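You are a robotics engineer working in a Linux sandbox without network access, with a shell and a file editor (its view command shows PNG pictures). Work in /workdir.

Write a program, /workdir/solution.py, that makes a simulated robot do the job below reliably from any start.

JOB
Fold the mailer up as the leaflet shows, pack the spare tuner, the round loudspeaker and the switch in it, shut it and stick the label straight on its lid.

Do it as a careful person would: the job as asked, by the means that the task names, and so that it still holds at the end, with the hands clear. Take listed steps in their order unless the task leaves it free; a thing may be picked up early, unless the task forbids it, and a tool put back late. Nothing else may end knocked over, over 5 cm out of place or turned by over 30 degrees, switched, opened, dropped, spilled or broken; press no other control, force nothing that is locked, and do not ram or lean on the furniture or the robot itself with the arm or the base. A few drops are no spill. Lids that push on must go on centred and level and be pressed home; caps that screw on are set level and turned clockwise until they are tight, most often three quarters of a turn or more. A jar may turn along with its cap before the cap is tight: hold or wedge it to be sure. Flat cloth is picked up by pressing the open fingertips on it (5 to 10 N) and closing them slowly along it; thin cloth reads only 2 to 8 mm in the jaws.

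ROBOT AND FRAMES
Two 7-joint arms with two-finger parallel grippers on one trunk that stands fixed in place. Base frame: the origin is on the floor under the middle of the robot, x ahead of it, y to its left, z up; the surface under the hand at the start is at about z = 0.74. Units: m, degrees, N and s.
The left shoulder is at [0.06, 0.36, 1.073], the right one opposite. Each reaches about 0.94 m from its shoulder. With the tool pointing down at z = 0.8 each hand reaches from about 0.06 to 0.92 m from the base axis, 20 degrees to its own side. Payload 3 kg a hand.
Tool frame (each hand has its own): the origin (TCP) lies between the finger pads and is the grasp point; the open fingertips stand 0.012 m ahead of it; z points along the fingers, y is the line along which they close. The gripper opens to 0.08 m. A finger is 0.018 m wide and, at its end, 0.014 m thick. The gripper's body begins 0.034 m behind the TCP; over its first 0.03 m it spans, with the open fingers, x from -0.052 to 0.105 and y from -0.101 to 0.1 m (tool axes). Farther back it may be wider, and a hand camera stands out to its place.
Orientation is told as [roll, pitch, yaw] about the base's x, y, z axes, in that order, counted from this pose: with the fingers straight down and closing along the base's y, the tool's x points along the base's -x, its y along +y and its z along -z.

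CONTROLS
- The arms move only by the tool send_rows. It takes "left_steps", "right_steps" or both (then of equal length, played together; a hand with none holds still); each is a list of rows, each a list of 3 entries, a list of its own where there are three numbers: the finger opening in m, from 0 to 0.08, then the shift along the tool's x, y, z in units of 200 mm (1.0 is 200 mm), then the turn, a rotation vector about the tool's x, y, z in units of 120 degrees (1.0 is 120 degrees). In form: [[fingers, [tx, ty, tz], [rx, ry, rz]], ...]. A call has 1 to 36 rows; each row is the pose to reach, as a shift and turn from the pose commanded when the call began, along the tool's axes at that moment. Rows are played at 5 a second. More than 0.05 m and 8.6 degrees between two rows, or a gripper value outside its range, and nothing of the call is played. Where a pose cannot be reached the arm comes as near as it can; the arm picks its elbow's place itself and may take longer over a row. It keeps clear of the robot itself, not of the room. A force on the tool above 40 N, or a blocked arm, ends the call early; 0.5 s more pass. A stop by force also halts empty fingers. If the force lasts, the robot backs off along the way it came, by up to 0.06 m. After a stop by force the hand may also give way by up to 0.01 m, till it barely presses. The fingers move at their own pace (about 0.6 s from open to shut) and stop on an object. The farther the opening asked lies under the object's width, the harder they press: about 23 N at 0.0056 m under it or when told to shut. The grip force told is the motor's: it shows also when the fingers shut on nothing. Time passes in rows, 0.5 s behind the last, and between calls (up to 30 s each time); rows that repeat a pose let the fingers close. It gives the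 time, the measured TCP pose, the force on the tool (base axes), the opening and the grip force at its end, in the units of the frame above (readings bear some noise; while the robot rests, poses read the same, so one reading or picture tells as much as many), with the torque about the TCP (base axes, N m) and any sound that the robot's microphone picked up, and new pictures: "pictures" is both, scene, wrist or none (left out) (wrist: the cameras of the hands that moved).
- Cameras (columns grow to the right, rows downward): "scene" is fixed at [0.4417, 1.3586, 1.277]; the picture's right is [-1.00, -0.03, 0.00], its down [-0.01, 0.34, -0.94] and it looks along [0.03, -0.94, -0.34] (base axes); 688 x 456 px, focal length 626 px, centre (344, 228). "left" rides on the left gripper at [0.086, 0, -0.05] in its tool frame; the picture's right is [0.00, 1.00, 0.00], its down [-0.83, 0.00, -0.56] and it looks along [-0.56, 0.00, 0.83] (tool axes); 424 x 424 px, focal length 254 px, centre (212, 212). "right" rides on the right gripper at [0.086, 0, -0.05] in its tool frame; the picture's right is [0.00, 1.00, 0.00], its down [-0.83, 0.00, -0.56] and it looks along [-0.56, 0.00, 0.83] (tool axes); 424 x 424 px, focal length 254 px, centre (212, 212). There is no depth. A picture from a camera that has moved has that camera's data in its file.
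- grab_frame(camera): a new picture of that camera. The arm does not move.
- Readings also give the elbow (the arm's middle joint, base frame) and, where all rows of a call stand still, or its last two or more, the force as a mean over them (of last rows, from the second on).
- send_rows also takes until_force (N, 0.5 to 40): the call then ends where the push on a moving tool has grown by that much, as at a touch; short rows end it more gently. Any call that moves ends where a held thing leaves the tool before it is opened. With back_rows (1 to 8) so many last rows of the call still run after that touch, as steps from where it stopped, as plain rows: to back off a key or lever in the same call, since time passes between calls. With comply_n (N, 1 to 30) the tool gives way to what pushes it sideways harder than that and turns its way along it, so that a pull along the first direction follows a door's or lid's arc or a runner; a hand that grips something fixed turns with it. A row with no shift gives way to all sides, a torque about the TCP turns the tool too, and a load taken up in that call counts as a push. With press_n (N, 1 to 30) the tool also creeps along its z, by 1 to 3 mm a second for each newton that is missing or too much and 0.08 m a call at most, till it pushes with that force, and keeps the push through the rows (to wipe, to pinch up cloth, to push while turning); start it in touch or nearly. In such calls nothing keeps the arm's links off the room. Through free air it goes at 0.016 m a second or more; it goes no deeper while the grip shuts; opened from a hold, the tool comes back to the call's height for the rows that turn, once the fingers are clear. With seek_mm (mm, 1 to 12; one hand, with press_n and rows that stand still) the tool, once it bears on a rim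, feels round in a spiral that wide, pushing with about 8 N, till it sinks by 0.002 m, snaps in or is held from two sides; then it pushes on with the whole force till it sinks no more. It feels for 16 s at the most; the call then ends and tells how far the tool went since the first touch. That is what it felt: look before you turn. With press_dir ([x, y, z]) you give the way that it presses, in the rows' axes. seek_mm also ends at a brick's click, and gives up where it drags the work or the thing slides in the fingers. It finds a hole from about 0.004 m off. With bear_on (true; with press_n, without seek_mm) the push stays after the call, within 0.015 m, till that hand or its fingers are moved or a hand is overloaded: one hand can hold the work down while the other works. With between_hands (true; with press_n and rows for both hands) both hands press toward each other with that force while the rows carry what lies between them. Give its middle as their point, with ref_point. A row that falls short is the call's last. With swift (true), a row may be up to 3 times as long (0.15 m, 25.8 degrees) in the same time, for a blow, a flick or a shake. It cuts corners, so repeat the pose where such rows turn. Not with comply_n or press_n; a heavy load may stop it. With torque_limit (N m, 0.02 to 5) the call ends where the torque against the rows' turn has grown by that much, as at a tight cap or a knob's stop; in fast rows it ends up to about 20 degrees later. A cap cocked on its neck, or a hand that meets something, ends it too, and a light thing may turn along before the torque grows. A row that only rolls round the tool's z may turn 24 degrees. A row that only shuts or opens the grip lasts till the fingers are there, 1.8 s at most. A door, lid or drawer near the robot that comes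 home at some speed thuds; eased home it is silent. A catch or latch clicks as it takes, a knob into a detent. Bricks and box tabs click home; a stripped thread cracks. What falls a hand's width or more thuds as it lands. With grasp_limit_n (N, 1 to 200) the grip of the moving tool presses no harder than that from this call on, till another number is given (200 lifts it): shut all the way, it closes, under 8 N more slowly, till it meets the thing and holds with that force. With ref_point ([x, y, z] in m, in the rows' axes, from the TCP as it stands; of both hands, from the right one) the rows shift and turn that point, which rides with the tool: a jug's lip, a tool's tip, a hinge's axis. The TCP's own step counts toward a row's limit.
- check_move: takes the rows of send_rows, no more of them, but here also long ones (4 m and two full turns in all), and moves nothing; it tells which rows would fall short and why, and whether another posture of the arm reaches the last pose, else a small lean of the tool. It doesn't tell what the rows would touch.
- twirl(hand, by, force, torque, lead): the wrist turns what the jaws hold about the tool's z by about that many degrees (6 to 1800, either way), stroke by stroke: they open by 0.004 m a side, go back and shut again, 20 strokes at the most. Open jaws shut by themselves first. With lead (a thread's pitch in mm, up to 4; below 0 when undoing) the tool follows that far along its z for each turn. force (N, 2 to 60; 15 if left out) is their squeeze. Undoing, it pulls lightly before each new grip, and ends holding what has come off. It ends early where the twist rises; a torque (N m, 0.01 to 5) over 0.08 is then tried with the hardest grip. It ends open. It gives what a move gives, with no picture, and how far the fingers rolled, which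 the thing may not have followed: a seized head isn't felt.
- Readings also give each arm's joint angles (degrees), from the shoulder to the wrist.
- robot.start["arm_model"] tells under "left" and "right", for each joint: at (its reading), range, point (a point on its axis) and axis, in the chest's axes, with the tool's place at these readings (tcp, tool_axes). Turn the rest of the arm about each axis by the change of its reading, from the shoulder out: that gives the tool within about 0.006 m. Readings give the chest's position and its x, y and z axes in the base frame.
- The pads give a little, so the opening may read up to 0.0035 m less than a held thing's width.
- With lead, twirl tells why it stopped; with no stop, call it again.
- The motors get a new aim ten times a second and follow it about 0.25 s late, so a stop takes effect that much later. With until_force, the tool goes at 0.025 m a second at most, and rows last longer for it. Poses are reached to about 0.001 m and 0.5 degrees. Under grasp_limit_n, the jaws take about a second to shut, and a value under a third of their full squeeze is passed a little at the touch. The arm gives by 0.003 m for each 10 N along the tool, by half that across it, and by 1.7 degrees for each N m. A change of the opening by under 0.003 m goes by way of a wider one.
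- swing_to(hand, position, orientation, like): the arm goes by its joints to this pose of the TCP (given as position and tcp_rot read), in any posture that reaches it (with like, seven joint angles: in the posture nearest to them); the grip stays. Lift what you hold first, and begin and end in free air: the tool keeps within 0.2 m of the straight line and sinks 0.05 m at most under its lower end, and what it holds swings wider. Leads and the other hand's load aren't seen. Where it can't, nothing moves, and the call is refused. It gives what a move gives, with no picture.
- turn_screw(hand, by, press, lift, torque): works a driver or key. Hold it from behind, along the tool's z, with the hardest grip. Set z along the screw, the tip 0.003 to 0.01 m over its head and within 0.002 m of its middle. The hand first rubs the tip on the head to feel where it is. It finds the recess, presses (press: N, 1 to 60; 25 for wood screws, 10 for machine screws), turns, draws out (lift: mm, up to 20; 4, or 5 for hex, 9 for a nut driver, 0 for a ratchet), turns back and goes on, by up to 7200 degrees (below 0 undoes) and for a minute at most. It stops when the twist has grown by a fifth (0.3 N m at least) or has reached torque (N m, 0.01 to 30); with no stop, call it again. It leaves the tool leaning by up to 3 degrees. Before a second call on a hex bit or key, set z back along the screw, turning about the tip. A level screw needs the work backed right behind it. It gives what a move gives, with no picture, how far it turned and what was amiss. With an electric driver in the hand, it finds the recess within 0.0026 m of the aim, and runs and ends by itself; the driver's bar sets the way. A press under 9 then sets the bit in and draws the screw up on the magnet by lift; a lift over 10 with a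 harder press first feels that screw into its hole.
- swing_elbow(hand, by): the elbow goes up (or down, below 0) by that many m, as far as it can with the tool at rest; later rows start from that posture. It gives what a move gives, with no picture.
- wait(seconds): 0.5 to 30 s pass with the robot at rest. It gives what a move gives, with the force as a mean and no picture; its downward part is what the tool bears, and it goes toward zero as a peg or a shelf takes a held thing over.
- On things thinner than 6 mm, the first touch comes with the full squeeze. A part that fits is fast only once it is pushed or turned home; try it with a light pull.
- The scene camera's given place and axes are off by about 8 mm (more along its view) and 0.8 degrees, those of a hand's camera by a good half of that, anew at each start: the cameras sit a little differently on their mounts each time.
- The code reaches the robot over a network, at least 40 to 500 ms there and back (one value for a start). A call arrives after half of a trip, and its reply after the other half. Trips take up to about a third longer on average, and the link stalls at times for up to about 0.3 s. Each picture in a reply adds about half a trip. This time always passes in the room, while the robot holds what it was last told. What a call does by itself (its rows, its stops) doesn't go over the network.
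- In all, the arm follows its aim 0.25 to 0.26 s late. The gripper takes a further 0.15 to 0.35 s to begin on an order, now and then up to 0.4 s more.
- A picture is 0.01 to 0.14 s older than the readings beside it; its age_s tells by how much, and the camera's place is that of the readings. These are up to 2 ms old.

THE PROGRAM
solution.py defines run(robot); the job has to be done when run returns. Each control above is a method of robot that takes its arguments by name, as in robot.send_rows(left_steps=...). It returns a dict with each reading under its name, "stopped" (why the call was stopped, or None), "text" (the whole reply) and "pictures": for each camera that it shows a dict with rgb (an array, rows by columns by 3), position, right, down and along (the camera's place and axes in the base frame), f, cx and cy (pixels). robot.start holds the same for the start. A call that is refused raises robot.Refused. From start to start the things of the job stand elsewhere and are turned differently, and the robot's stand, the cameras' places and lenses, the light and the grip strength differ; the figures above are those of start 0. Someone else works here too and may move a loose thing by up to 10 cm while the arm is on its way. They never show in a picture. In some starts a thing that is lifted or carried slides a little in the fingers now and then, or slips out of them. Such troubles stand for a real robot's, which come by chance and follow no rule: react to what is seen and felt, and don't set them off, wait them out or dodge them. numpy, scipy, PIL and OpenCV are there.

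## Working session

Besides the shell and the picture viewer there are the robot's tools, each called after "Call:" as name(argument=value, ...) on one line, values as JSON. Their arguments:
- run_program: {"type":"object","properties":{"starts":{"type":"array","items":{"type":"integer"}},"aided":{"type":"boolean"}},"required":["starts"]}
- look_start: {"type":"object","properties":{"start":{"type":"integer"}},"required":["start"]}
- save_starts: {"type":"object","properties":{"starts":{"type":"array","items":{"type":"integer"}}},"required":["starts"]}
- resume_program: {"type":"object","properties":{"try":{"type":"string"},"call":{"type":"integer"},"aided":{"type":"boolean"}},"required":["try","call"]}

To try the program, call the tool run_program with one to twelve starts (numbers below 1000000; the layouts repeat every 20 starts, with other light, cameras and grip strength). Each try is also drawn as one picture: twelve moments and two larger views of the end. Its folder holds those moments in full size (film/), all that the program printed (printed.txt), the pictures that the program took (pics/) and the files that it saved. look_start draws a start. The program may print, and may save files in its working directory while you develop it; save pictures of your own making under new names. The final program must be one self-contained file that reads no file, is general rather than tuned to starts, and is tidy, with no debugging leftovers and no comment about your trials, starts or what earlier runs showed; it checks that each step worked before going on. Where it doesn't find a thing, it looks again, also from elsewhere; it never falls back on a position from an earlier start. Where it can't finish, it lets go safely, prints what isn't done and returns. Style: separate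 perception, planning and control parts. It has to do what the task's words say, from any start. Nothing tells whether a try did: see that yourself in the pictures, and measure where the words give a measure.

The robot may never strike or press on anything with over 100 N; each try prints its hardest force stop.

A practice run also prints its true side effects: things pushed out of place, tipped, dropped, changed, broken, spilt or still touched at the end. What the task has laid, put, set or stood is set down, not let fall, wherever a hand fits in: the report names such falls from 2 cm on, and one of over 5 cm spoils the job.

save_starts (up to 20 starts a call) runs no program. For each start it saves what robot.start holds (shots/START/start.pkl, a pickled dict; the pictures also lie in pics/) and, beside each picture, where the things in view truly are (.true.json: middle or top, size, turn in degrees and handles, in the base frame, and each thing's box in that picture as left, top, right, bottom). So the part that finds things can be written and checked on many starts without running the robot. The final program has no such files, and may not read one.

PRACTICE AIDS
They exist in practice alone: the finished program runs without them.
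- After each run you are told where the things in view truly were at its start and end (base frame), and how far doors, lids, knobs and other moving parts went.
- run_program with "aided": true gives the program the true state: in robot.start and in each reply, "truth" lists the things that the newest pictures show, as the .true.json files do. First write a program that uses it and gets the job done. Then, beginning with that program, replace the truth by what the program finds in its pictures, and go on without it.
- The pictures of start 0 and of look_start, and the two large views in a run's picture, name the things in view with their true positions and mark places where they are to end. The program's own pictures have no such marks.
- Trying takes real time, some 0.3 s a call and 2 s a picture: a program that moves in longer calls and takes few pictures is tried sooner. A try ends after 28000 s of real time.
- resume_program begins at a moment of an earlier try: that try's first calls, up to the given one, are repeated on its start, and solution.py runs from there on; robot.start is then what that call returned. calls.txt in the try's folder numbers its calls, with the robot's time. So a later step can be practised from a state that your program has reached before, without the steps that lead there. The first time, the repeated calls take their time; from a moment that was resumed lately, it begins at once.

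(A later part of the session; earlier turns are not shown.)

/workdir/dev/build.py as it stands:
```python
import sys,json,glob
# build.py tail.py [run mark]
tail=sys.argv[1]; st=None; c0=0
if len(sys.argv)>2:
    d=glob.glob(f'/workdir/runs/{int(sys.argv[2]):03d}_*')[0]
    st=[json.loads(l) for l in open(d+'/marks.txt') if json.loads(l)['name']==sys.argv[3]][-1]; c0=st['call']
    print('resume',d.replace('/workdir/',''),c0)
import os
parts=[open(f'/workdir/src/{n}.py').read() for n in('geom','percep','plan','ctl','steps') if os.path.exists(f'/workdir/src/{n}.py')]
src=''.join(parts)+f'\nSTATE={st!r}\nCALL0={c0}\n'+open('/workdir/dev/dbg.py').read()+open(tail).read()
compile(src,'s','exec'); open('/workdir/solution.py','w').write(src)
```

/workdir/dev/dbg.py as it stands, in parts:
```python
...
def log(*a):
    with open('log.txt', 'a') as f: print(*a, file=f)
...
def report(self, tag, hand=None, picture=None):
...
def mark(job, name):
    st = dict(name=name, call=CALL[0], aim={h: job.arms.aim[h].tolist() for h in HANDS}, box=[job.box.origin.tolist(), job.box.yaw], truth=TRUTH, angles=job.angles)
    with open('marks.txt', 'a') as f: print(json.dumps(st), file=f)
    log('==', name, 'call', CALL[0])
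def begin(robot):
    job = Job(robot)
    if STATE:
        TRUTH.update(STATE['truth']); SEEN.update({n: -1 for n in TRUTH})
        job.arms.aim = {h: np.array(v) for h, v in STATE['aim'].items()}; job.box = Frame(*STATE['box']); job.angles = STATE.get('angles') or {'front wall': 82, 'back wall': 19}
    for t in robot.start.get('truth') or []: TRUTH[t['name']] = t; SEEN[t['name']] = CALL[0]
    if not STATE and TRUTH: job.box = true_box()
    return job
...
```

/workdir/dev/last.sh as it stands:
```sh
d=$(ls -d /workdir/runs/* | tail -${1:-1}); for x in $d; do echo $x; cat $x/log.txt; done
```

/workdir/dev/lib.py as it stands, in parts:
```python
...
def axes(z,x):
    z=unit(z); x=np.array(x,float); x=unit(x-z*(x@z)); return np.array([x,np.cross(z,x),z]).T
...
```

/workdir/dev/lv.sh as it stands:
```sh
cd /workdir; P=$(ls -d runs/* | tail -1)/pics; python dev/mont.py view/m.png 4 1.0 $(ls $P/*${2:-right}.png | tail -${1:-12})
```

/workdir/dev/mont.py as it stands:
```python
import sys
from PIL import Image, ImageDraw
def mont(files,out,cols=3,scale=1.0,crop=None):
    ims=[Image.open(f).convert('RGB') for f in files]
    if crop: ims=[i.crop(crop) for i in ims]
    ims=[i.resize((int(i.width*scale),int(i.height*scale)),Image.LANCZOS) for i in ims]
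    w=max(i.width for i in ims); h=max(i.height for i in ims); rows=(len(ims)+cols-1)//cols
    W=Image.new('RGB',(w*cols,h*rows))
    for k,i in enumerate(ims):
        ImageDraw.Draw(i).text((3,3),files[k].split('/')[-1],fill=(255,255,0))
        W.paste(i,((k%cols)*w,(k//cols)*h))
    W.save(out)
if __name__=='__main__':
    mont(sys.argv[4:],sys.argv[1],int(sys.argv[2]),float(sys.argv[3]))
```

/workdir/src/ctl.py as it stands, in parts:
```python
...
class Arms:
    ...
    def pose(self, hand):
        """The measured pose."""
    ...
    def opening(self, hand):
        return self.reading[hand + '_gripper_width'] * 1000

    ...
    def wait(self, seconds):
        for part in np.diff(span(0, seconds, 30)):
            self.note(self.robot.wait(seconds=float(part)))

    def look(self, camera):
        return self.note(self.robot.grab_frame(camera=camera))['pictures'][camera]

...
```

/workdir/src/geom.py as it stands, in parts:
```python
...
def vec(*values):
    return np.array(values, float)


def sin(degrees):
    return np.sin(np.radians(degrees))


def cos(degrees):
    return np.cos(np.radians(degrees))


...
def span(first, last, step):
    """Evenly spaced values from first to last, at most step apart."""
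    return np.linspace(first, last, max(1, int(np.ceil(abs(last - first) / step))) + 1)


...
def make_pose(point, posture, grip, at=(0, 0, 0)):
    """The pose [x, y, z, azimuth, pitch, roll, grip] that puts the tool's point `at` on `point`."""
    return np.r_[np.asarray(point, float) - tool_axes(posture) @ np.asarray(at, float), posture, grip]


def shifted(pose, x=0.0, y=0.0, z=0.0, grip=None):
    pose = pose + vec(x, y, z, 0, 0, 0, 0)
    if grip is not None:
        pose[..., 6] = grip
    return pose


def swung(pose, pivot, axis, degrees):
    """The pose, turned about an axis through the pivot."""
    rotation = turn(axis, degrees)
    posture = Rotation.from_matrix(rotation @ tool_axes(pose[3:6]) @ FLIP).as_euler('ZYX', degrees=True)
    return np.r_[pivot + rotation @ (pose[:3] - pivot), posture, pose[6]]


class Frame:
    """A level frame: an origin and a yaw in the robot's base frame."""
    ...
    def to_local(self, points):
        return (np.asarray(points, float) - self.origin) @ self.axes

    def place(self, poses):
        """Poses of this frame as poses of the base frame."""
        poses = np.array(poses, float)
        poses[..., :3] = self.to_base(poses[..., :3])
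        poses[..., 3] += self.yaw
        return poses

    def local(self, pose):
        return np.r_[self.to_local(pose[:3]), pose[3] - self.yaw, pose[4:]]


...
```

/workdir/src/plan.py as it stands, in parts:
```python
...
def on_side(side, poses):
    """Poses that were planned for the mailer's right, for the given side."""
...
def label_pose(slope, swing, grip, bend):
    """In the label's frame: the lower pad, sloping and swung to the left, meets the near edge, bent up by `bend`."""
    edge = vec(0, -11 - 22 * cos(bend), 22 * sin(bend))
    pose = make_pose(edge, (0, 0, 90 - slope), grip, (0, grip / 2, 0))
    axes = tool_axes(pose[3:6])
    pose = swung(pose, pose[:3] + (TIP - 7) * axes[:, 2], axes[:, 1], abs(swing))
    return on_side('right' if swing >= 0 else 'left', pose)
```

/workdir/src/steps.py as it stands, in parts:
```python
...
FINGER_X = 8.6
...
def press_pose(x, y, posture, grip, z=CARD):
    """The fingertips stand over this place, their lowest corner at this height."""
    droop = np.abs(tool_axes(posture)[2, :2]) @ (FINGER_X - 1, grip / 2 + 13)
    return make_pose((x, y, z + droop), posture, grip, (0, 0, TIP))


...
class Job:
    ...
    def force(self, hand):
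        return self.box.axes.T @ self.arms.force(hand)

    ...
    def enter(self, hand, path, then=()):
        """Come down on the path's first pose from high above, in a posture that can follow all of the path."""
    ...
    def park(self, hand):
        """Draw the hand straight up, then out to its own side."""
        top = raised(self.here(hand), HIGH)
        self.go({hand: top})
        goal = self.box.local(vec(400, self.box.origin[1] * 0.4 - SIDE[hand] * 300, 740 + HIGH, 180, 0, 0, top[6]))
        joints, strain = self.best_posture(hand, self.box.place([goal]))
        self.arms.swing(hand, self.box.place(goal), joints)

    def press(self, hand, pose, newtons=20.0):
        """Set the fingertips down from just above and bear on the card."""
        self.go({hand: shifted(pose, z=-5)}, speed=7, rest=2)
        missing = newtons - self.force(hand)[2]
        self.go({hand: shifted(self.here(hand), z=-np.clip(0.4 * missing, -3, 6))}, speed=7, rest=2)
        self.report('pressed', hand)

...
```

View /workdir/view/m.png

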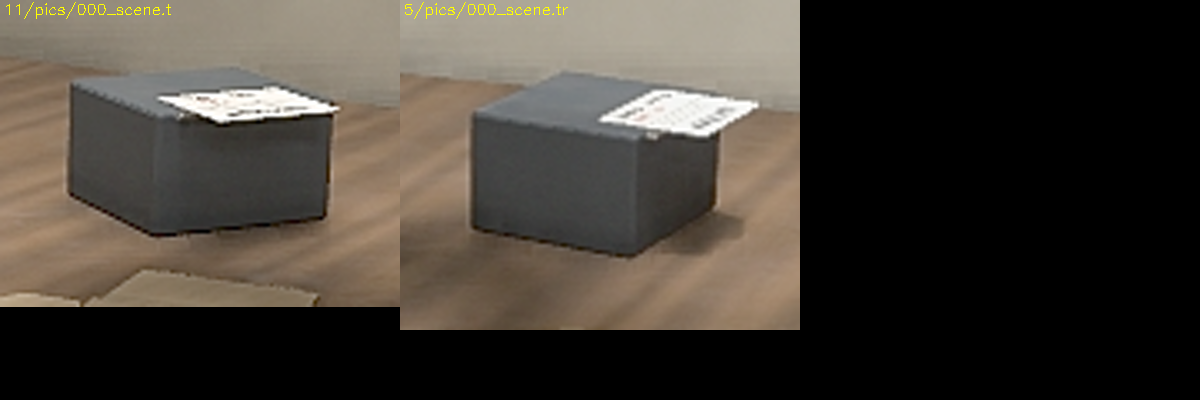

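```bash
cd /workdir; cat > dev/t2.py <<'E'
def run(robot):
    job = begin(robot); A = job.arms; job.wall_y = -600
    try:
        A.look('scene'); job.box = Frame((500, 0, 740), -90); job.park('left'); job.park('right'); A.look('right')
        t = TRUTH['label']; L = Frame(vec(*t['centre']) * 1000, t['yaw'])
        loc = lambda p: job.box.local(L.place(p))
        def rep(tag, pics='right'):
            for p in pics.split(): A.look(p)
            t = TRUTH['label']; f = TRUTH.get('label feeder', t)
            log(CALL[0], tag, L.local(A.pose('right'))[:3], 'F', L.axes.T @ A.force('right'), 'M', 1000 * L.axes.T @ A.reading['right_moment'], 'g%.1f' % A.opening('right'), 'label', L.to_local(vec(*t['centre']) * 1000), t['yaw'], t.get('tilt'), t['foot_top_z'], 'feeder', L.to_local(vec(*f['centre']) * 1000), f['yaw'], f.get('tilt'))
        P = lambda bend, g=16: label_pose(31, 0, g, bend)
        job.enter('right', [loc(shifted(P(0), y=-20)), loc(P(0)), loc(shifted(P(30), z=60))])
        mark(job, 'before')
        job.go({'right': [loc(shifted(P(b), y=5 - b / 15)) for b in (0, 10, 16)]}, speed=8, rest=2); rep('lifted')
        p = shifted(P(16), y=4, z=-3)
        for g in (8, 0):
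            job.go({'right': loc(shifted(p, grip=g))}, rest=3)
        rep('shut')
        mark(job, 'shut')
        p = shifted(p, grip=0)
        def go(q, tag, **o):
            job.go({'right': loc(q)}, **{**dict(speed=10, spin=10, rest=2), **o}); rep(tag)
        for k in (2, 4): go(shifted(p, z=k), ('up', k))
        go(p, 'back')
        for a in (8, 16, 30): go(swung(p, vec(13, -11, 0), (0, 1, 0), a), ('roll', a))
        go(p, 'back')
        for a in (5, 12): go(swung(p, vec(0, 0, 0), (0, 0, 1), a), ('yaw', a))
        go(p, 'back')
        job.go({'right': loc(shifted(p, z=40))}, speed=200, rest=0, swift=True); rep('jerk')
        go(p, 'back', speed=30)
        mark(job, 'end')
    except Trouble as e:
        log('TROUBLE', e); job.report('trouble', 'left right', 'scene left right')
E
python dev/build.py dev/t2.py
```

```text
(no output)
```

Call:
run_program(starts=[11], aided=true)

```text
start 11: the program ran to its end; ended at 42 s after 38 calls; force stops 0; side effects: pc label is still touched; picture: runs/049_start11/film.png
truly, at the start (base frame, m): mailer middle [0.476, 0.173, 0.741], turned -80.0 degrees; spare tuner middle [0.786, 0.52, 0.753], turned 16.0 degrees; mailer inside top [0.48, 0.174, 0.743], turned -80.0 degrees; round loudspeaker middle [0.71, 0.493, 0.757], turned -74.0 degrees; switch middle [0.634, 0.469, 0.755], turned -74.0 degrees; label middle [0.557, -0.14, 0.815], turned -122.0 degrees; mailer right wall top middle [0.503, 0.023, 0.741], turned to 0.0 degrees (shut 90.0, open 0.0); mailer right outer wall middle [0.498, 0.054, 0.741], turned to -0.0 degrees (shut 90.0, open 0.0); mailer right inner wall middle [0.508, -0.006, 0.741], turned to 0.0 degrees (shut 90.0, open 0.0); mailer right back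 ear middle [0.575, 0.075, 0.741], turned to 0.0 degrees (shut 90.0, open 0.0); mailer left inner wall middle [0.444, 0.352, 0.741], turned to 0.0 degrees (shut 90.0, open 0.0); mailer left wall top middle [0.45, 0.322, 0.741], turned to 0.0 degrees (shut 90.0, open 0.0); mailer right front ear middle [0.418, 0.047, 0.741], turned to -0.0 degrees (shut 90.0, open 0.0); mailer right lid wing middle [0.653, 0.101, 0.741], turned to 0.0 degrees (shut 90.0, open 0.0); mailer left outer wall middle [0.455, 0.292, 0.741], turned to -0.0 degrees (shut 90.0, open 0.0); label feeder middle [0.599, -0.167, 0.777], turned -122.0 degrees
truly, at the end (base frame, m): mailer middle [0.476, 0.173, 0.741], turned -80.0 degrees; spare tuner middle [0.786, 0.52, 0.753], turned 16.0 degrees; mailer inside top [0.48, 0.174, 0.743], turned -80.0 degrees; round loudspeaker middle [0.71, 0.493, 0.757], turned -74.0 degrees; switch middle [0.634, 0.469, 0.755], turned -74.0 degrees; label middle [0.557, -0.137, 0.822], turned -122.0 degrees; label feeder middle [0.599, -0.163, 0.778], turned -122.0 degrees; mailer right inner wall middle [0.508, -0.006, 0.741], turned to 0.0 degrees (shut 90.0, open 0.0); mailer right wall top middle [0.503, 0.023, 0.741], turned to 0.0 degrees (shut 90.0, open 0.0); mailer right outer wall middle [0.498, 0.054, 0.741], turned to -0.0 degrees (shut 90.0, open 0.0); mailer right back ear middle [0.575, 0.075, 0.741], turned to 0.0 degrees (shut 90.0, open 0.0); mailer right front ear middle [0.418, 0.047, 0.741], turned to -0.0 degrees (shut 90.0, open 0.0); mailer right lid wing middle [0.653, 0.101, 0.741], turned to 0.0 degrees (shut 90.0, open 0.0); mailer left front ear middle [0.378, 0.27, 0.741], turned to -0.0 degrees (shut 90.0, open 0.0); mailer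 left wall top middle [0.45, 0.322, 0.741], turned to 0.0 degrees (shut 90.0, open 0.0); mailer left outer wall middle [0.455, 0.292, 0.741], turned to -0.0 degrees (shut 90.0, open 0.0)
truly, parts that move: mailer right wall top turns from 90 (shut) to 0 (open) degrees: 0 at the start, 0 to 0 on the way, 0 at the end; mailer right outer wall turns from 90 (shut) to 0 (open) degrees: -0 at the start, -0 to -0 on the way, -0 at the end; mailer right inner wall turns from 90 (shut) to 0 (open) degrees: 0 at the start, 0 to 0 on the way, 0 at the end; mailer right back ear turns from 90 (shut) to 0 (open) degrees: 0 at the start, 0 to 0 on the way, 0 at the end; mailer left inner wall turns from 90 (shut) to 0 (open) degrees: 0 at the start, 0 to 0 on the way, 0 at the end; mailer left wall top turns from 90 (shut) to 0 (open) degrees: 0 at the start, 0 to 0 on the way, 0 at the end; mailer right front ear turns from 90 (shut) to 0 (open) degrees: -0 at the start, -0 to -0 on the way, -0 at the end; mailer right lid wing turns from 90 (shut) to 0 (open) degrees: 0 at the start, 0 to 0 on the way, 0 at the end
```

```bash
cd /workdir; sh dev/last.sh | cut -c1-250
```

```text
/workdir/runs/049_start11
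   posture right [ 12.  -3.  30. 138. -75.  57.  37.] strain 0.2 [0.  0.  0.  0.  0.  0.1 0.1 0. ]
== before call 9
11 lifted [ -0.7 -24.2  14. ] F [-0.2 -0.   0.2] M [30.7  7.4 20. ] g15.6 label [0. 0. 5.] -122.0 0 [0.815, 0.824] feeder [  0.6  49.9 -38. ] -122.0 0
14 shut [  0.3 -25.6   9.5] F [ 0.6 -2.2 -0.2] M [-62.5 -50.9 -50. ] g0.5 label [0. 0. 6.] -122.0 0 [0.815, 0.827] feeder [  0.6  49.9 -38. ] -122.0 0
== shut call 14
16 ('up', 2) [  0.3 -25.3  10. ] F [ 0.5 -2.9 -4.4] M [-145.2  -31.8  -20. ] g0.5 label [0.8 0.5 7. ] -122.0 0 [0.815, 0.828] feeder [  0.1  50.8 -37. ] -122.0 0
18 ('up', 4) [  0.4 -23.9  11.6] F [-2.2 -1.1 -5.9] M [-86.9 -30.7 -10. ] g0.5 label [0.3 1.4 8. ] -122.0 1 [0.817, 0.83] feeder [  0.1  50.8 -36. ] -122.0 1
20 back [  0.5 -25.5   9.5] F [ 1.  -5.6  0.4] M [ -33.9 -115.5  -30. ] g0.5 label [0.8 0.5 6. ] -122.0 0 [0.815, 0.827] feeder [  0.6  49.9 -38. ] -122.0 0
22 ('roll', 8) [  1.3 -25.   10.3] F [-2.4 -3.3 -0.1] M [-108.2 -751.5   60. ] g1.5 label [0.8 0.5 7. ] -122.0 1 [0.815, 0.828] feeder [  0.6  49.9 -37. ] -122.0 1
24 ('roll', 16) [  3.3 -24.6  11.7] F [-1.3 -3.4 -1.3] M [-119.9 -770.6   80. ] g2.9 label [3.1 0.7 8. ] -123.0 2 [0.816, 0.83] feeder [  1.5  50.5 -35. ] -123.0 2
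26 ('roll', 30) [  6.6 -23.4  14.6] F [ 0.   0.9 -6.3] M [ -69.  -738.8  330. ] g5.9 label [ 5.6  2.3 10. ] -123.0 6 [0.817, 0.834] feeder [  3.2  51.5 -32. ] -123.0 6
28 back [ -2.4 -23.8   9.9] F [-4.7 -0.3 -6.2] M [-108.1  286.2   20. ] g0.1 label [-2.4  2.   6. ] -123.0 0 [0.815, 0.827] feeder [ -0.9  52.5 -38. ] -123.0 0
30 ('yaw', 5) [  0.1 -24.5   9.8] F [-5.3  0.1 -3.3] M [ -16.9  555.4 -410. ] g0.9 label [-1.1  1.7  6. ] -122.0 0 [0.815, 0.827] feeder [ -0.4  51.6 -38. ] -122.0 0
32 ('yaw', 12) [  3.2 -24.7  10.1] F [-5.  -0.1 -3. ] M [ -57.2  506.7 -410. ] g1.7 label [1.2 1.9 6. ] -121.0 0 [0.815, 0.827] feeder [  1.   51.3 -38. ] -121.0 0
34 back [  2.6 -24.5   9.9] F [ 3.8 -0.1  0.2] M [-33.9 -21.2 180. ] g0.2 label [1.2 1.9 6. ] -121.0 0 [0.815, 0.827] feeder [  1.   51.3 -38. ] -121.0 0
36 jerk [  1.4 -24.8  47.5] F [ -1.    1.6 -11.1] M [-161.1 -100.7  130. ] g0.2 label [ 0.8  0.5 36. ] -122.0 21 [0.837, 0.865] feeder [  0.4  33.3 -19. ] -122.0 21
38 back [ -1.5 -28.   10.2] F [ 0.5 -8.9 -4.5] M [-147.3   -9.5   30. ] g0.2 label [-2.5 -1.6  7. ] -122.0 0 [0.815, 0.828] feeder [ -2.8  47.8 -37. ] -122.0 0
== end call 38
```

```bash
cd /workdir; cat > dev/t2.py <<'E'
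def run(robot):
    job = begin(robot); A = job.arms; job.wall_y = -600
    try:
        A.look('scene'); job.box = Frame((500, 0, 740), -90); job.park('left'); job.park('right'); A.look('right')
        t = TRUTH['label']; L = Frame(vec(*t['centre']) * 1000, t['yaw'])
        loc = lambda p: job.box.local(L.place(p))
        def rep(tag, pics='right'):
            for p in pics.split(): A.look(p)
            t = TRUTH['label']; f = TRUTH.get('label feeder', t)
            log(CALL[0], tag, L.local(A.pose('right'))[:3], 'F', L.axes.T @ A.force('right'), 'L', L.axes.T @ A.force('left'), 'g%.1f' % A.opening('right'), 'label', L.to_local(vec(*t['centre']) * 1000), t['yaw'], t.get('tilt'), t['foot_top_z'], 'feeder', f.get('tilt'))
        P = lambda bend, g=16: shifted(label_pose(31, 0, g, bend), x=3)
        job.enter('right', [loc(shifted(P(0), y=-20)), loc(P(0)), loc(shifted(P(30), z=60))])
        job.go({'right': [loc(shifted(P(b), y=2 - b / 15)) for b in (0, 10, 16)]}, speed=8, rest=2); rep('lifted')
        p = shifted(P(16), y=1, z=-1)
        for g in (8, 0):
            job.go({'right': loc(shifted(p, grip=g))}, rest=3)
        rep('shut')
        hold = loc(press_pose(-50, 20, (180, 55, 0), 0, 0))
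        job.enter('left', [shifted(hold, z=6, x=-40), shifted(hold, z=6)])
        job.go({'left': shifted(hold, z=6)}, speed=50)
        job.press('left', hold, 32)
        rep('pressed', 'scene right')
        mark(job, 'shut')
        p = shifted(p, grip=0)
        for k in (2, 4, 6, 7, 8, 9, 10, 11, 12, 13, 15, 20):
            job.go({'right': loc(shifted(p, z=k))}, speed=10, rest=2)
            rep(k)
            if np.linalg.norm(A.force('right')) > 34: break
        mark(job, 'end')
    except Trouble as e:
        log('TROUBLE', e); job.report('trouble', 'left right', 'scene left right')
E
python dev/build.py dev/t2.py
```

```text
(no output)
```

Call:
run_program(starts=[11], aided=true)

```text
start 11: the program ran to its end; ended at 45 s after 44 calls; force stops 0; side effects: pc label feed is still touched; pc label is still touched; pc label feed does not stay where it was left; picture: runs/050_start11/film.png
truly, at the start (base frame, m): mailer middle [0.476, 0.173, 0.741], turned -80.0 degrees; spare tuner middle [0.786, 0.52, 0.753], turned 16.0 degrees; mailer inside top [0.48, 0.174, 0.743], turned -80.0 degrees; round loudspeaker middle [0.71, 0.493, 0.757], turned -74.0 degrees; switch middle [0.634, 0.469, 0.755], turned -74.0 degrees; label middle [0.557, -0.14, 0.815], turned -122.0 degrees; mailer right wall top middle [0.503, 0.023, 0.741], turned to 0.0 degrees (shut 90.0, open 0.0); mailer right outer wall middle [0.498, 0.054, 0.741], turned to -0.0 degrees (shut 90.0, open 0.0); mailer right inner wall middle [0.508, -0.006, 0.741], turned to 0.0 degrees (shut 90.0, open 0.0); mailer right back ear middle [0.575, 0.075, 0.741], turned to 0.0 degrees (shut 90.0, open 0.0); mailer left inner wall middle [0.444, 0.352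, 0.741], turned to 0.0 degrees (shut 90.0, open 0.0); mailer left wall top middle [0.45, 0.322, 0.741], turned to 0.0 degrees (shut 90.0, open 0.0); mailer right front ear middle [0.418, 0.047, 0.741], turned to -0.0 degrees (shut 90.0, open 0.0); mailer right lid wing middle [0.653, 0.101, 0.741], turned to 0.0 degrees (shut 90.0, open 0.0); mailer left outer wall middle [0.455, 0.292, 0.741], turned to -0.0 degrees (shut 90.0, open 0.0); label feeder middle [0.599, -0.167, 0.777], turned -122.0 degrees
truly, at the end (base frame, m): mailer middle [0.476, 0.173, 0.741], turned -80.0 degrees; spare tuner middle [0.786, 0.52, 0.753], turned 16.0 degrees; mailer inside top [0.48, 0.174, 0.743], turned -80.0 degrees; round loudspeaker middle [0.71, 0.493, 0.757], turned -74.0 degrees; switch middle [0.634, 0.469, 0.755], turned -74.0 degrees; label middle [0.559, -0.144, 0.824], turned -120.0 degrees; label feeder middle [0.601, -0.169, 0.779], turned -120.0 degrees; mailer right inner wall middle [0.508, -0.006, 0.741], turned to 0.0 degrees (shut 90.0, open 0.0); mailer right wall top middle [0.503, 0.023, 0.741], turned to 0.0 degrees (shut 90.0, open 0.0); mailer right back ear middle [0.575, 0.075, 0.741], turned to 0.0 degrees (shut 90.0, open 0.0); mailer right outer wall middle [0.498, 0.054, 0.741], turned to -0.0 degrees (shut 90.0, open 0.0); mailer right lid wing middle [0.653, 0.101, 0.741], turned to 0.0 degrees (shut 90.0, open 0.0); mailer right front ear middle [0.418, 0.047, 0.741], turned to -0.0 degrees (shut 90.0, open 0.0); mailer leaflet middle [0.883, 0.017, 0.873], turned -98.0 degrees; mailer back wall middle [0.556, 0.187, 0.741], turned to -0.0 degrees (shut 90.0, open 0.0); mailer lid middle [0.634, 0.201, 0.741], turned to -0.0 degrees (shut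 90.0, open 0.0)
truly, parts that move: mailer right wall top turns from 90 (shut) to 0 (open) degrees: 0 at the start, 0 to 0 on the way, 0 at the end; mailer right outer wall turns from 90 (shut) to 0 (open) degrees: -0 at the start, -0 to -0 on the way, -0 at the end; mailer right inner wall turns from 90 (shut) to 0 (open) degrees: 0 at the start, 0 to 0 on the way, 0 at the end; mailer right back ear turns from 90 (shut) to 0 (open) degrees: 0 at the start, 0 to 0 on the way, 0 at the end; mailer left inner wall turns from 90 (shut) to 0 (open) degrees: 0 at the start, 0 to 0 on the way, 0 at the end; mailer left wall top turns from 90 (shut) to 0 (open) degrees: 0 at the start, 0 to 0 on the way, 0 at the end; mailer right front ear turns from 90 (shut) to 0 (open) degrees: -0 at the start, -0 to -0 on the way, -0 at the end; mailer right lid wing turns from 90 (shut) to 0 (open) degrees: 0 at the start, 0 to 0 on the way, 0 at the end
```

```bash
cd /workdir; sh dev/last.sh | cut -c1-250
```

```text
/workdir/runs/050_start11
   posture right [ 12.  -4.  30. 139. -75.  56.  37.] strain 0.2 [0.  0.  0.  0.  0.  0.1 0.1 0. ]
11 lifted [  2.4 -26.2  14. ] F [0.3 0.  0.2] L [-0.1  0.1  0.1] g15.7 label [0. 0. 4.] -122.0 0 [0.815, 0.823] feeder 0
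14 shut [  2.9 -28.5  11.1] F [ 0.9 -2.3 -0.2] L [-0.1  0.2  0. ] g0.2 label [0. 0. 6.] -122.0 0 [0.815, 0.827] feeder 0
   posture left [  10.   33.   19.   88.   47.   73. -115.] strain 10.7 [ 0.   0.  10.3  0.   0.2  0.1  0.   0. ]
[20] pressed l:[101.1 107.2  89.2] F[-0.2 -3.9 24.5] g0.0 | d(-172.9,-23.7,10.1) z-0 t0 
22 pressed [  2.7 -28.4  11.2] F [ 0.6 -3.   0. ] L [ 1.9 -3.4 24.5] g0.2 label [0. 0. 6.] -122.0 0 [0.815, 0.827] feeder 0
== shut call 22
24 2 [  2.8 -28.3  11.4] F [-3.5 -1.9 -5.9] L [ 1.9 -3.1 24.4] g0.2 label [0. 0. 6.] -122.0 0 [0.815, 0.827] feeder 0
26 4 [  2.8 -28.2  11.6] F [ -2.4  -2.1 -10.5] L [ 1.6 -3.3 24.7] g0.2 label [0. 0. 6.] -122.0 0 [0.815, 0.828] feeder 0
28 6 [  2.8 -28.4  11.9] F [ -5.5  -1.4 -14.6] L [ 1.1 -3.7 24.6] g0.2 label [0. 0. 6.] -122.0 0 [0.815, 0.828] feeder 0
30 7 [  3.2 -28.2  12. ] F [ -5.5  -1.1 -16.9] L [ 1.3 -2.9 24.9] g0.2 label [0.8 0.5 6. ] -122.0 0 [0.815, 0.828] feeder 0
32 8 [  3.9 -27.5  12.2] F [ -4.1  -0.6 -19.3] L [ 2.1 -2.3 24.7] g0.2 label [1.7 1.1 7. ] -121.0 0 [0.815, 0.828] feeder 0
34 9 [  4.  -27.2  12.5] F [ -4.    0.  -20.9] L [ 2.5 -2.7 24.9] g0.4 label [1.7 1.1 7. ] -121.0 0 [0.815, 0.828] feeder 0
36 10 [  4.4 -27.   12.6] F [ -3.7   0.1 -21.9] L [ 2.6 -2.5 24.9] g0.4 label [1.7 1.1 7. ] -121.0 0 [0.815, 0.829] feeder 0
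38 11 [  4.7 -26.   13.5] F [ -6.1   2.3 -25.5] L [ 3.3 -1.4 25.5] g0.4 label [2.  2.4 8. ] -120.0 1 [0.816, 0.829] feeder 1
40 12 [  4.9 -25.5  14.3] F [ -5.2   2.2 -30.8] L [ 3.6 -0.3 25.9] g0.5 label [2.9 3.  8. ] -120.0 1 [0.816, 0.83] feeder 1
42 13 [  4.9 -25.6  14.3] F [ -4.7   2.3 -31.1] L [ 4.1 -0.6 25.8] g0.5 label [2.9 3.  8. ] -120.0 1 [0.816, 0.83] feeder 1
44 15 [  4.5 -25.1  15.2] F [ -5.7   3.8 -34. ] L [ 3.5  0.7 26.9] g0.5 label [2.3 3.8 9. ] -120.0 1 [0.817, 0.831] feeder 1
== end call 44
```

```bash
cd /workdir; cat > dev/t2.py <<'E'
def run(robot):
    job = begin(robot); A = job.arms; job.wall_y = -600
    try:
        L = Frame((557, -140, 815), -122)
        loc = lambda p: job.box.local(L.place(p))
        def rep(tag, pics='right'):
            for p in pics.split(): A.look(p)
            t = TRUTH['label']; f = TRUTH.get('label feeder', t)
            log(CALL[0], tag, L.local(A.pose('right'))[:3], 'F', L.axes.T @ A.force('right'), 'L', L.axes.T @ A.force('left'), 'g%.1f' % A.opening('right'), 'label', L.to_local(vec(*t['centre']) * 1000), t['yaw'], t.get('tilt'), t['foot_top_z'], 'feeder', f.get('tilt'))
        p = L.local(A.aim['right']); p[1] -= 0.7
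        def at(bend, pull=0):
            q = swung(p, vec(0, -11, 0), (1, 0, 0), 31 - bend)
            return shifted(q, y=-pull * cos(bend), z=pull * sin(bend))
        last = 31
        for bend in (60, 90, 120, 145):
            job.go({'right': [loc(at(b)) for b in span(last, bend, 5)]}, speed=20, spin=20, rest=2); rep((bend, 0))
            last = bend
            for k in (3, 6, 9):
                job.go({'right': loc(at(bend, k))}, speed=10, rest=2)
                rep((bend, k))
                if np.linalg.norm(A.force('right')) > 26: break
            job.go({'right': loc(at(bend))}, speed=10, rest=2)
        mark(job, 'end')
    except Trouble as e:
        log('TROUBLE', e); job.report('trouble', 'left right', 'scene left right')
E
python dev/build.py dev/t2.py 50 shut
```

```text
resume runs/050_start11 22
```

Call:
resume_program(try="runs/050_start11", call=22, aided=true)

```text
start 11: the program ran to its end; ended at 55 s after 22 calls; force stops 0; side effects: pc label feed is still touched; pc label is still touched; picture: runs/051_start11/film.png
truly, at the start (base frame, m): mailer middle [0.476, 0.173, 0.741], turned -80.0 degrees; spare tuner middle [0.786, 0.52, 0.753], turned 16.0 degrees; mailer inside top [0.48, 0.174, 0.743], turned -80.0 degrees; round loudspeaker middle [0.71, 0.493, 0.757], turned -74.0 degrees; switch middle [0.634, 0.469, 0.755], turned -74.0 degrees; label middle [0.557, -0.14, 0.815], turned -122.0 degrees; mailer right wall top middle [0.503, 0.023, 0.741], turned to 0.0 degrees (shut 90.0, open 0.0); mailer right outer wall middle [0.498, 0.054, 0.741], turned to -0.0 degrees (shut 90.0, open 0.0); mailer right inner wall middle [0.508, -0.006, 0.741], turned to 0.0 degrees (shut 90.0, open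 0.0); mailer right back ear middle [0.575, 0.075, 0.741], turned to 0.0 degrees (shut 90.0, open 0.0); mailer left inner wall middle [0.444, 0.352, 0.741], turned to 0.0 degrees (shut 90.0, open 0.0); mailer left wall top middle [0.45, 0.322, 0.741], turned to 0.0 degrees (shut 90.0, open 0.0); mailer right front ear middle [0.418, 0.047, 0.741], turned to -0.0 degrees (shut 90.0, open 0.0); mailer right lid wing middle [0.653, 0.101, 0.741], turned to 0.0 degrees (shut 90.0, open 0.0); mailer left outer wall middle [0.455, 0.292, 0.741], turned to -0.0 degrees (shut 90.0, open 0.0); label feeder middle [0.599, -0.167, 0.777], turned -122.0 degrees
truly, at the end (base frame, m): mailer middle [0.476, 0.173, 0.741], turned -80.0 degrees; spare tuner middle [0.786, 0.52, 0.753], turned 16.0 degrees; mailer inside top [0.48, 0.174, 0.743], turned -80.0 degrees; round loudspeaker middle [0.71, 0.493, 0.757], turned -74.0 degrees; switch middle [0.634, 0.469, 0.755], turned -74.0 degrees; label middle [0.558, -0.143, 0.825], turned -122.0 degrees; label feeder middle [0.599, -0.167, 0.777], turned -122.0 degrees; mailer right inner wall middle [0.508, -0.006, 0.741], turned to 0.0 degrees (shut 90.0, open 0.0); mailer right wall top middle [0.503, 0.023, 0.741], turned to 0.0 degrees (shut 90.0, open 0.0); mailer right back ear middle [0.575, 0.075, 0.741], turned to 0.0 degrees (shut 90.0, open 0.0); mailer right outer wall middle [0.498, 0.054, 0.741], turned to -0.0 degrees (shut 90.0, open 0.0); mailer right lid wing middle [0.653, 0.101, 0.741], turned to 0.0 degrees (shut 90.0, open 0.0); mailer right front ear middle [0.418, 0.047, 0.741], turned to -0.0 degrees (shut 90.0, open 0.0); mailer leaflet middle [0.883, 0.017, 0.873], turned -98.0 degrees; mailer back wall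 middle [0.556, 0.187, 0.741], turned to -0.0 degrees (shut 90.0, open 0.0); mailer lid middle [0.634, 0.201, 0.741], turned to -0.0 degrees (shut 90.0, open 0.0)
truly, parts that move: mailer right wall top turns from 90 (shut) to 0 (open) degrees: 0 at the start, 0 to 0 on the way, 0 at the end; mailer right outer wall turns from 90 (shut) to 0 (open) degrees: -0 at the start, -0 to -0 on the way, -0 at the end; mailer right inner wall turns from 90 (shut) to 0 (open) degrees: 0 at the start, 0 to 0 on the way, 0 at the end; mailer right back ear turns from 90 (shut) to 0 (open) degrees: 0 at the start, 0 to 0 on the way, 0 at the end; mailer left inner wall turns from 90 (shut) to 0 (open) degrees: 0 at the start, 0 to 0 on the way, 0 at the end; mailer left wall top turns from 90 (shut) to 0 (open) degrees: 0 at the start, 0 to 0 on the way, 0 at the end; mailer right front ear turns from 90 (shut) to 0 (open) degrees: -0 at the start, -0 to -0 on the way, -0 at the end; mailer right lid wing turns from 90 (shut) to 0 (open) degrees: 0 at the start, 0 to 0 on the way, 0 at the end
```

```bash
cd /workdir; sh dev/last.sh | cut -c1-250; sh dev/lv.sh 12
```

```text
/workdir/runs/051_start11
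24 (60, 0) [  3.1 -20.7  18.5] F [ 2.1 -4.  -4.7] L [ 1.5 -2.3 24.8] g0.2 label [ 0.  0. 10.] -122.0 0 [0.815, 0.835] feeder 0
26 (60, 3) [  3.1 -20.7  18.5] F [ -1.4  -1.1 -11.1] L [ 1.2 -2.9 24.5] g0.2 label [ 0.  0. 10.] -122.0 0 [0.815, 0.835] feeder 0
28 (60, 6) [  3.  -20.8  18.7] F [ -6.    2.2 -17.9] L [ 1.2 -3.5 25.4] g0.2 label [ 0.  0. 10.] -122.0 0 [0.815, 0.835] feeder 0
30 (60, 9) [  2.7 -20.9  18.9] F [-10.1   7.1 -23.1] L [ 1.4 -3.1 25.3] g0.2 label [ 0.  0. 10.] -122.0 0 [0.815, 0.835] feeder 0
33 (90, 0) [  2.  -10.6  22.5] F [-2.6 -5.3  2.8] L [ 1.4 -1.4 24.2] g0.2 label [ 0.8  0.5 11. ] -122.0 0 [0.815, 0.838] feeder 0
35 (90, 3) [  2.  -10.6  22.4] F [-4.1 -4.7 -2.2] L [ 1.5 -1.4 24.2] g0.2 label [ 0.8  0.5 11. ] -122.0 0 [0.815, 0.838] feeder 0
37 (90, 6) [  2.1 -10.6  22.6] F [ -4.2  -4.5 -10.9] L [ 1.2 -1.6 24.6] g0.2 label [ 0.8  0.5 11. ] -122.0 0 [0.815, 0.838] feeder 0
39 (90, 9) [  2.2 -10.5  22.7] F [-10.   -1.5 -19.9] L [ 2. -2. 25.] g0.2 label [ 0.8  0.5 11. ] -122.0 0 [0.815, 0.838] feeder 0
  # 41 the right forearm leant on something, up to 82 N | hardest press of base, trunk or arm so far: 80 N | stopped in row 14 (right hand): the arm was blocked (forearm on something outside); the commanded pose is now the measured one
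TROUBLE stopped in row 14 (right hand): the arm was blocked (forearm on something outside); the commanded pose is now the measured one
[44] trouble l:[101.3 108.2  89.3] F[-1.3 -0.6  4.2] g0.0 r:[143.6  56.5  95.8] F[ 4.9 -0.  -0.2] g0.4 | d(-172.9,-23.7,10.1) z-0 t0 
```

```bash
cd /workdir; python - <<'E'
import glob,cv2,numpy as np
a=sorted(glob.glob('runs/050_start11/pics/*right.png')); b=sorted(glob.glob('runs/051_start11/pics/*right.png'))
fs=[a[2],a[3],a[-1],b[0],b[4],b[7]]
T=[cv2.resize(cv2.imread(f)[170:424,90:344],None,fx=1.7,fy=1.7,interpolation=cv2.INTER_CUBIC) for f in fs]
cv2.imwrite('view/m.png',np.vstack([np.hstack(T[:3]),np.hstack(T[3:])]))
E
```

```text
(no output)
```

View /workdir/view/m.png

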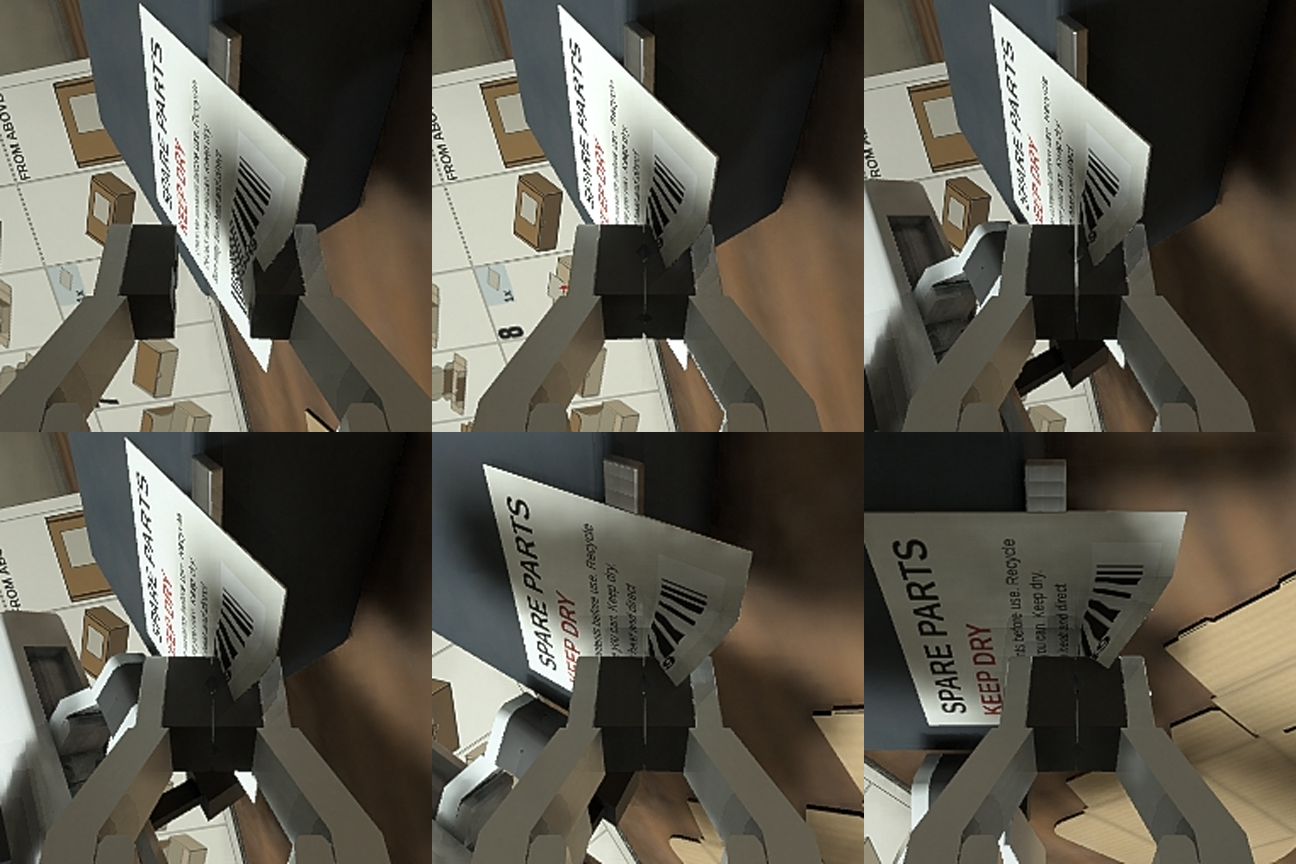

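```bash
cd /workdir; cat > dev/t2.py <<'E'
def run(robot):
    job = begin(robot); A = job.arms; job.wall_y = -600
    try:
        A.look('scene'); job.box = Frame((500, 0, 740), -90); job.park('left'); job.park('right'); A.look('right')
        t = TRUTH['label']; L = Frame(vec(*t['centre']) * 1000, t['yaw'])
        loc = lambda p: job.box.local(L.place(p))
        def rep(tag, h='right'):
            A.look(h)
            t = TRUTH['label']; f = TRUTH.get('label feeder', t)
            log(CALL[0], tag, L.local(A.pose(h))[:3], 'F', L.axes.T @ A.force(h), 'g%.1f' % A.opening(h), 'label', L.to_local(vec(*t['centre']) * 1000), t['yaw'], t.get('tilt'), t['foot_top_z'], 'feeder', L.to_local(vec(*f['centre']) * 1000), f['yaw'], f.get('tilt'))
        S = lambda x: make_pose((x, -30, 0), (0, 0, 0), 0, (-FINGER_X, 0, 3))
        job.enter('right', [loc(S(46)), loc(S(30))])
        mark(job, 'before')
        for x in (41, 39.5, 38.5, 37, 35.5, 33):
            job.go({'right': loc(S(x))}, speed=4, rest=2); rep(x)
        job.go({'right': loc(S(48))}, speed=10, rest=2); rep('off')
        job.park('right')
        t = TRUTH['label']; L = Frame(vec(*t['centre']) * 1000, t['yaw'])
        P = lambda bend, g=16: on_side('left', label_pose(31, 0, g, bend))
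        job.enter('left', [loc(shifted(P(0), y=-20)), loc(P(0)), loc(shifted(P(30), z=60))])
        job.go({'left': [loc(shifted(P(b), y=2 - b / 15)) for b in (0, 10, 16)]}, speed=8, rest=2); rep('lifted', 'left')
        p = shifted(P(16), y=1, z=-1)
        for g in (8, 0):
            job.go({'left': loc(shifted(p, grip=g))}, rest=3)
        rep('shut', 'left')
        p = shifted(p, grip=0)
        for k in (2, 4, 8):
            job.go({'left': loc(shifted(p, z=k, y=-k / 2))}, speed=10, rest=2); rep(k, 'left')
        for k in range(3):
            A.wait(30); rep('waited', 'left')
        mark(job, 'end')
    except Trouble as e:
        log('TROUBLE', e); job.report('trouble', 'left right', 'scene left right')
E
python dev/build.py dev/t2.py
```

```text
(no output)
```

Call:
run_program(starts=[11], aided=true)

```text
start 11: the program ran to its end; ended at 137 s after 45 calls; force stops 0; side effects: pc label is still touched; picture: runs/052_start11/film.png
truly, at the start (base frame, m): mailer middle [0.476, 0.173, 0.741], turned -80.0 degrees; spare tuner middle [0.786, 0.52, 0.753], turned 16.0 degrees; mailer inside top [0.48, 0.174, 0.743], turned -80.0 degrees; round loudspeaker middle [0.71, 0.493, 0.757], turned -74.0 degrees; switch middle [0.634, 0.469, 0.755], turned -74.0 degrees; label middle [0.557, -0.14, 0.815], turned -122.0 degrees; mailer right wall top middle [0.503, 0.023, 0.741], turned to 0.0 degrees (shut 90.0, open 0.0); mailer right outer wall middle [0.498, 0.054, 0.741], turned to -0.0 degrees (shut 90.0, open 0.0); mailer right inner wall middle [0.508, -0.006, 0.741], turned to 0.0 degrees (shut 90.0, open 0.0); mailer right back ear middle [0.575, 0.075, 0.741], turned to 0.0 degrees (shut 90.0, open 0.0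); mailer left inner wall middle [0.444, 0.352, 0.741], turned to 0.0 degrees (shut 90.0, open 0.0); mailer left wall top middle [0.45, 0.322, 0.741], turned to 0.0 degrees (shut 90.0, open 0.0); mailer right front ear middle [0.418, 0.047, 0.741], turned to -0.0 degrees (shut 90.0, open 0.0); mailer right lid wing middle [0.653, 0.101, 0.741], turned to 0.0 degrees (shut 90.0, open 0.0); mailer left outer wall middle [0.455, 0.292, 0.741], turned to -0.0 degrees (shut 90.0, open 0.0); label feeder middle [0.599, -0.167, 0.777], turned -122.0 degrees
truly, at the end (base frame, m): mailer middle [0.476, 0.173, 0.741], turned -80.0 degrees; spare tuner middle [0.786, 0.52, 0.753], turned 16.0 degrees; mailer inside top [0.48, 0.174, 0.743], turned -80.0 degrees; round loudspeaker middle [0.71, 0.493, 0.757], turned -74.0 degrees; switch middle [0.634, 0.469, 0.755], turned -74.0 degrees; label middle [0.557, -0.137, 0.826], turned -123.0 degrees; label feeder middle [0.598, -0.163, 0.777], turned -124.0 degrees; mailer right inner wall middle [0.508, -0.006, 0.741], turned to 0.0 degrees (shut 90.0, open 0.0); mailer right wall top middle [0.503, 0.023, 0.741], turned to 0.0 degrees (shut 90.0, open 0.0); mailer right outer wall middle [0.498, 0.054, 0.741], turned to -0.0 degrees (shut 90.0, open 0.0); mailer right back ear middle [0.575, 0.075, 0.741], turned to 0.0 degrees (shut 90.0, open 0.0); mailer right front ear middle [0.418, 0.047, 0.741], turned to -0.0 degrees (shut 90.0, open 0.0); mailer right lid wing middle [0.653, 0.101, 0.741], turned to 0.0 degrees (shut 90.0, open 0.0); mailer back wall middle [0.556, 0.187, 0.741], turned to -0.0 degrees (shut 90.0, open 0.0); mailer front wall middle [0.397, 0.159, 0.741], turned to 0.0 degrees (shut 90.0, open 0.0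); mailer lid middle [0.634, 0.201, 0.741], turned to -0.0 degrees (shut 90.0, open 0.0)
truly, parts that move: mailer right wall top turns from 90 (shut) to 0 (open) degrees: 0 at the start, 0 to 0 on the way, 0 at the end; mailer right outer wall turns from 90 (shut) to 0 (open) degrees: -0 at the start, -0 to -0 on the way, -0 at the end; mailer right inner wall turns from 90 (shut) to 0 (open) degrees: 0 at the start, 0 to 0 on the way, 0 at the end; mailer right back ear turns from 90 (shut) to 0 (open) degrees: 0 at the start, 0 to 0 on the way, 0 at the end; mailer left inner wall turns from 90 (shut) to 0 (open) degrees: 0 at the start, 0 to 0 on the way, 0 at the end; mailer left wall top turns from 90 (shut) to 0 (open) degrees: 0 at the start, 0 to 0 on the way, 0 at the end; mailer right front ear turns from 90 (shut) to 0 (open) degrees: -0 at the start, -0 to -0 on the way, -0 at the end; mailer right lid wing turns from 90 (shut) to 0 (open) degrees: 0 at the start, 0 to 0 on the way, 0 at the end
```

```bash
cd /workdir; sh dev/last.sh | cut -c1-250
```

```text
/workdir/runs/052_start11
   posture right [ 22.  -8.   2. 135.   0.  53. -35.] strain 0.1 [0.  0.  0.  0.  0.  0.1 0.  0. ]
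== before call 9
11 41 [ 50.1 -29.    2.2] F [-0.3  0.   0.2] g0.0 label [0. 0. 0.] -122.0 0 [0.815, 0.816] feeder [  0.6  49.9 -38. ] -122.0 0
13 39.5 [ 49.  -30.1   1.5] F [ 3.8  0.4 -0.2] g0.0 label [0. 0. 0.] -122.0 0 [0.814, 0.816] feeder [  0.6  49.9 -38. ] -122.0 0
15 38.5 [ 48.9 -30.2   1.7] F [ 5.6  0.4 -0.4] g0.0 label [0. 0. 0.] -122.0 0 [0.815, 0.816] feeder [  0.6  49.9 -38. ] -122.0 0
17 37 [ 48.9 -30.2   1.6] F [ 7.7 -0.7 -0.1] g0.0 label [0. 0. 0.] -122.0 0 [0.815, 0.816] feeder [  0.6  49.9 -38. ] -122.0 0
19 35.5 [ 48.8 -30.1   1.8] F [10.6 -1.1 -0.3] g0.0 label [0. 0. 0.] -122.0 0 [0.815, 0.816] feeder [  0.6  49.9 -38. ] -122.0 0
21 33 [ 45.9 -30.8   1.2] F [10.8 -2.1  0.3] g0.0 label [-3.1 -0.7  0. ] -123.0 0 [0.814, 0.816] feeder [ -1.6  49.7 -38. ] -123.0 0
23 off [ 57.1 -29.7   3. ] F [-0.2 -0.1 -0.1] g0.0 label [-3.1 -0.7  1. ] -123.0 0 [0.815, 0.816] feeder [ -1.6  49.7 -38. ] -123.0 0
   posture left [   3.   16.   42.  118. -127.   18.   34.] strain 1.0 [0.6 0.  0.1 0.  0.1 0.1 0.1 0. ]
30 lifted [ -0.3 -27.   13.4] F [-0.   0.1 -0.2] g15.7 label [0. 0. 3.] -123.0 0 [0.815, 0.824] feeder [  0.6  50.5 -39. ] -123.0 0
33 shut [  0.5 -28.8  10.5] F [ 0.5 -2.  -0.3] g0.4 label [0.8 0.5 5. ] -123.0 0 [0.815, 0.827] feeder [  0.6  50.5 -39. ] -123.0 0
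35 2 [  0.3 -27.8  12.3] F [ 1.3 -0.1 -3.7] g0.4 label [0.3 1.4 7. ] -123.0 1 [0.816, 0.829] feeder [  0.6  50.5 -38. ] -124.0 1
37 4 [ -0.  -27.9  13.2] F [ 1.3  1.7 -5.1] g0.4 label [0.3 1.4 7. ] -124.0 1 [0.817, 0.83] feeder [  0.6  50.5 -37. ] -124.0 1
39 8 [  0.1 -27.5  16.1] F [  0.7   6.  -13.7] g0.4 label [-0.3  2.2 10. ] -124.0 2 [0.819, 0.833] feeder [  0.6  50.5 -36. ] -124.0 2
41 waited [  0.6 -30.3  19.6] F [ 0.   0.5 -1.4] g0.4 label [ 0.5 -0.8  9. ] -123.0 14 [0.815, 0.836] feeder [  0.   47.7 -39. ] -124.0 0
43 waited [  0.6 -30.3  19.6] F [-0.  0. -0.] g0.4 label [ 0.5 -0.8  9. ] -123.0 14 [0.815, 0.836] feeder [  0.   47.7 -39. ] -124.0 0
45 waited [  0.6 -30.3  19.6] F [-0.   0.1  0. ] g0.4 label [ 0.5 -0.8 10. ] -123.0 14 [0.815, 0.836] feeder [  0.   47.7 -39. ] -124.0 0
== end call 45
```

```bash
cd /workdir; cat > dev/t2.py <<'E'
def run(robot):
    job = begin(robot); A = job.arms; job.wall_y = -600
    try:
        A.look('scene'); job.box = Frame((500, 0, 740), -90); job.park('left'); job.park('right'); A.look('right')
        t = TRUTH['label']; L = Frame(vec(*t['centre']) * 1000, t['yaw'])
        loc = lambda p: job.box.local(L.place(p))
        def rep(tag, h='right', look=True):
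            if look: A.look(h)
            t = TRUTH['label']; f = TRUTH.get('label feeder', t)
            log(CALL[0], A.reading['clock'], tag, L.local(A.pose(h))[:3], 'F', L.axes.T @ A.force(h), 'g%.1f' % A.opening(h), *(('label', L.to_local(vec(*t['centre']) * 1000), t['yaw'], t.get('tilt'), t['foot_top_z'], 'feeder', f.get('tilt')) if look else ()))
        P = lambda bend, g=16: label_pose(31, 0, g, bend)
        job.enter('right', [loc(shifted(P(0), y=-20)), loc(P(0)), loc(shifted(P(30), z=60))])
        job.go({'right': [loc(shifted(P(b), y=2 - b / 15)) for b in (0, 10, 16)]}, speed=8, rest=2); rep('lifted')
        p = shifted(P(16), y=1, z=-1)
        for g in (8, 0):
            job.go({'right': loc(shifted(p, grip=g))}, rest=3)
        rep('shut')
        mark(job, 'shut')
        p = shifted(p, grip=0)
        for k in (2, 4, 8):
            job.go({'right': loc(shifted(p, z=k, y=-k / 2))}, speed=10, rest=2); rep(k)
            for s in (1, 1, 2, 4, 8, 16):
                A.wait(s); rep('waited', look=s == 16)
        mark(job, 'end')
    except Trouble as e:
        log('TROUBLE', e); job.report('trouble', 'left right', 'scene left right')
E
python dev/build.py dev/t2.py
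```

```text
(no output)
```

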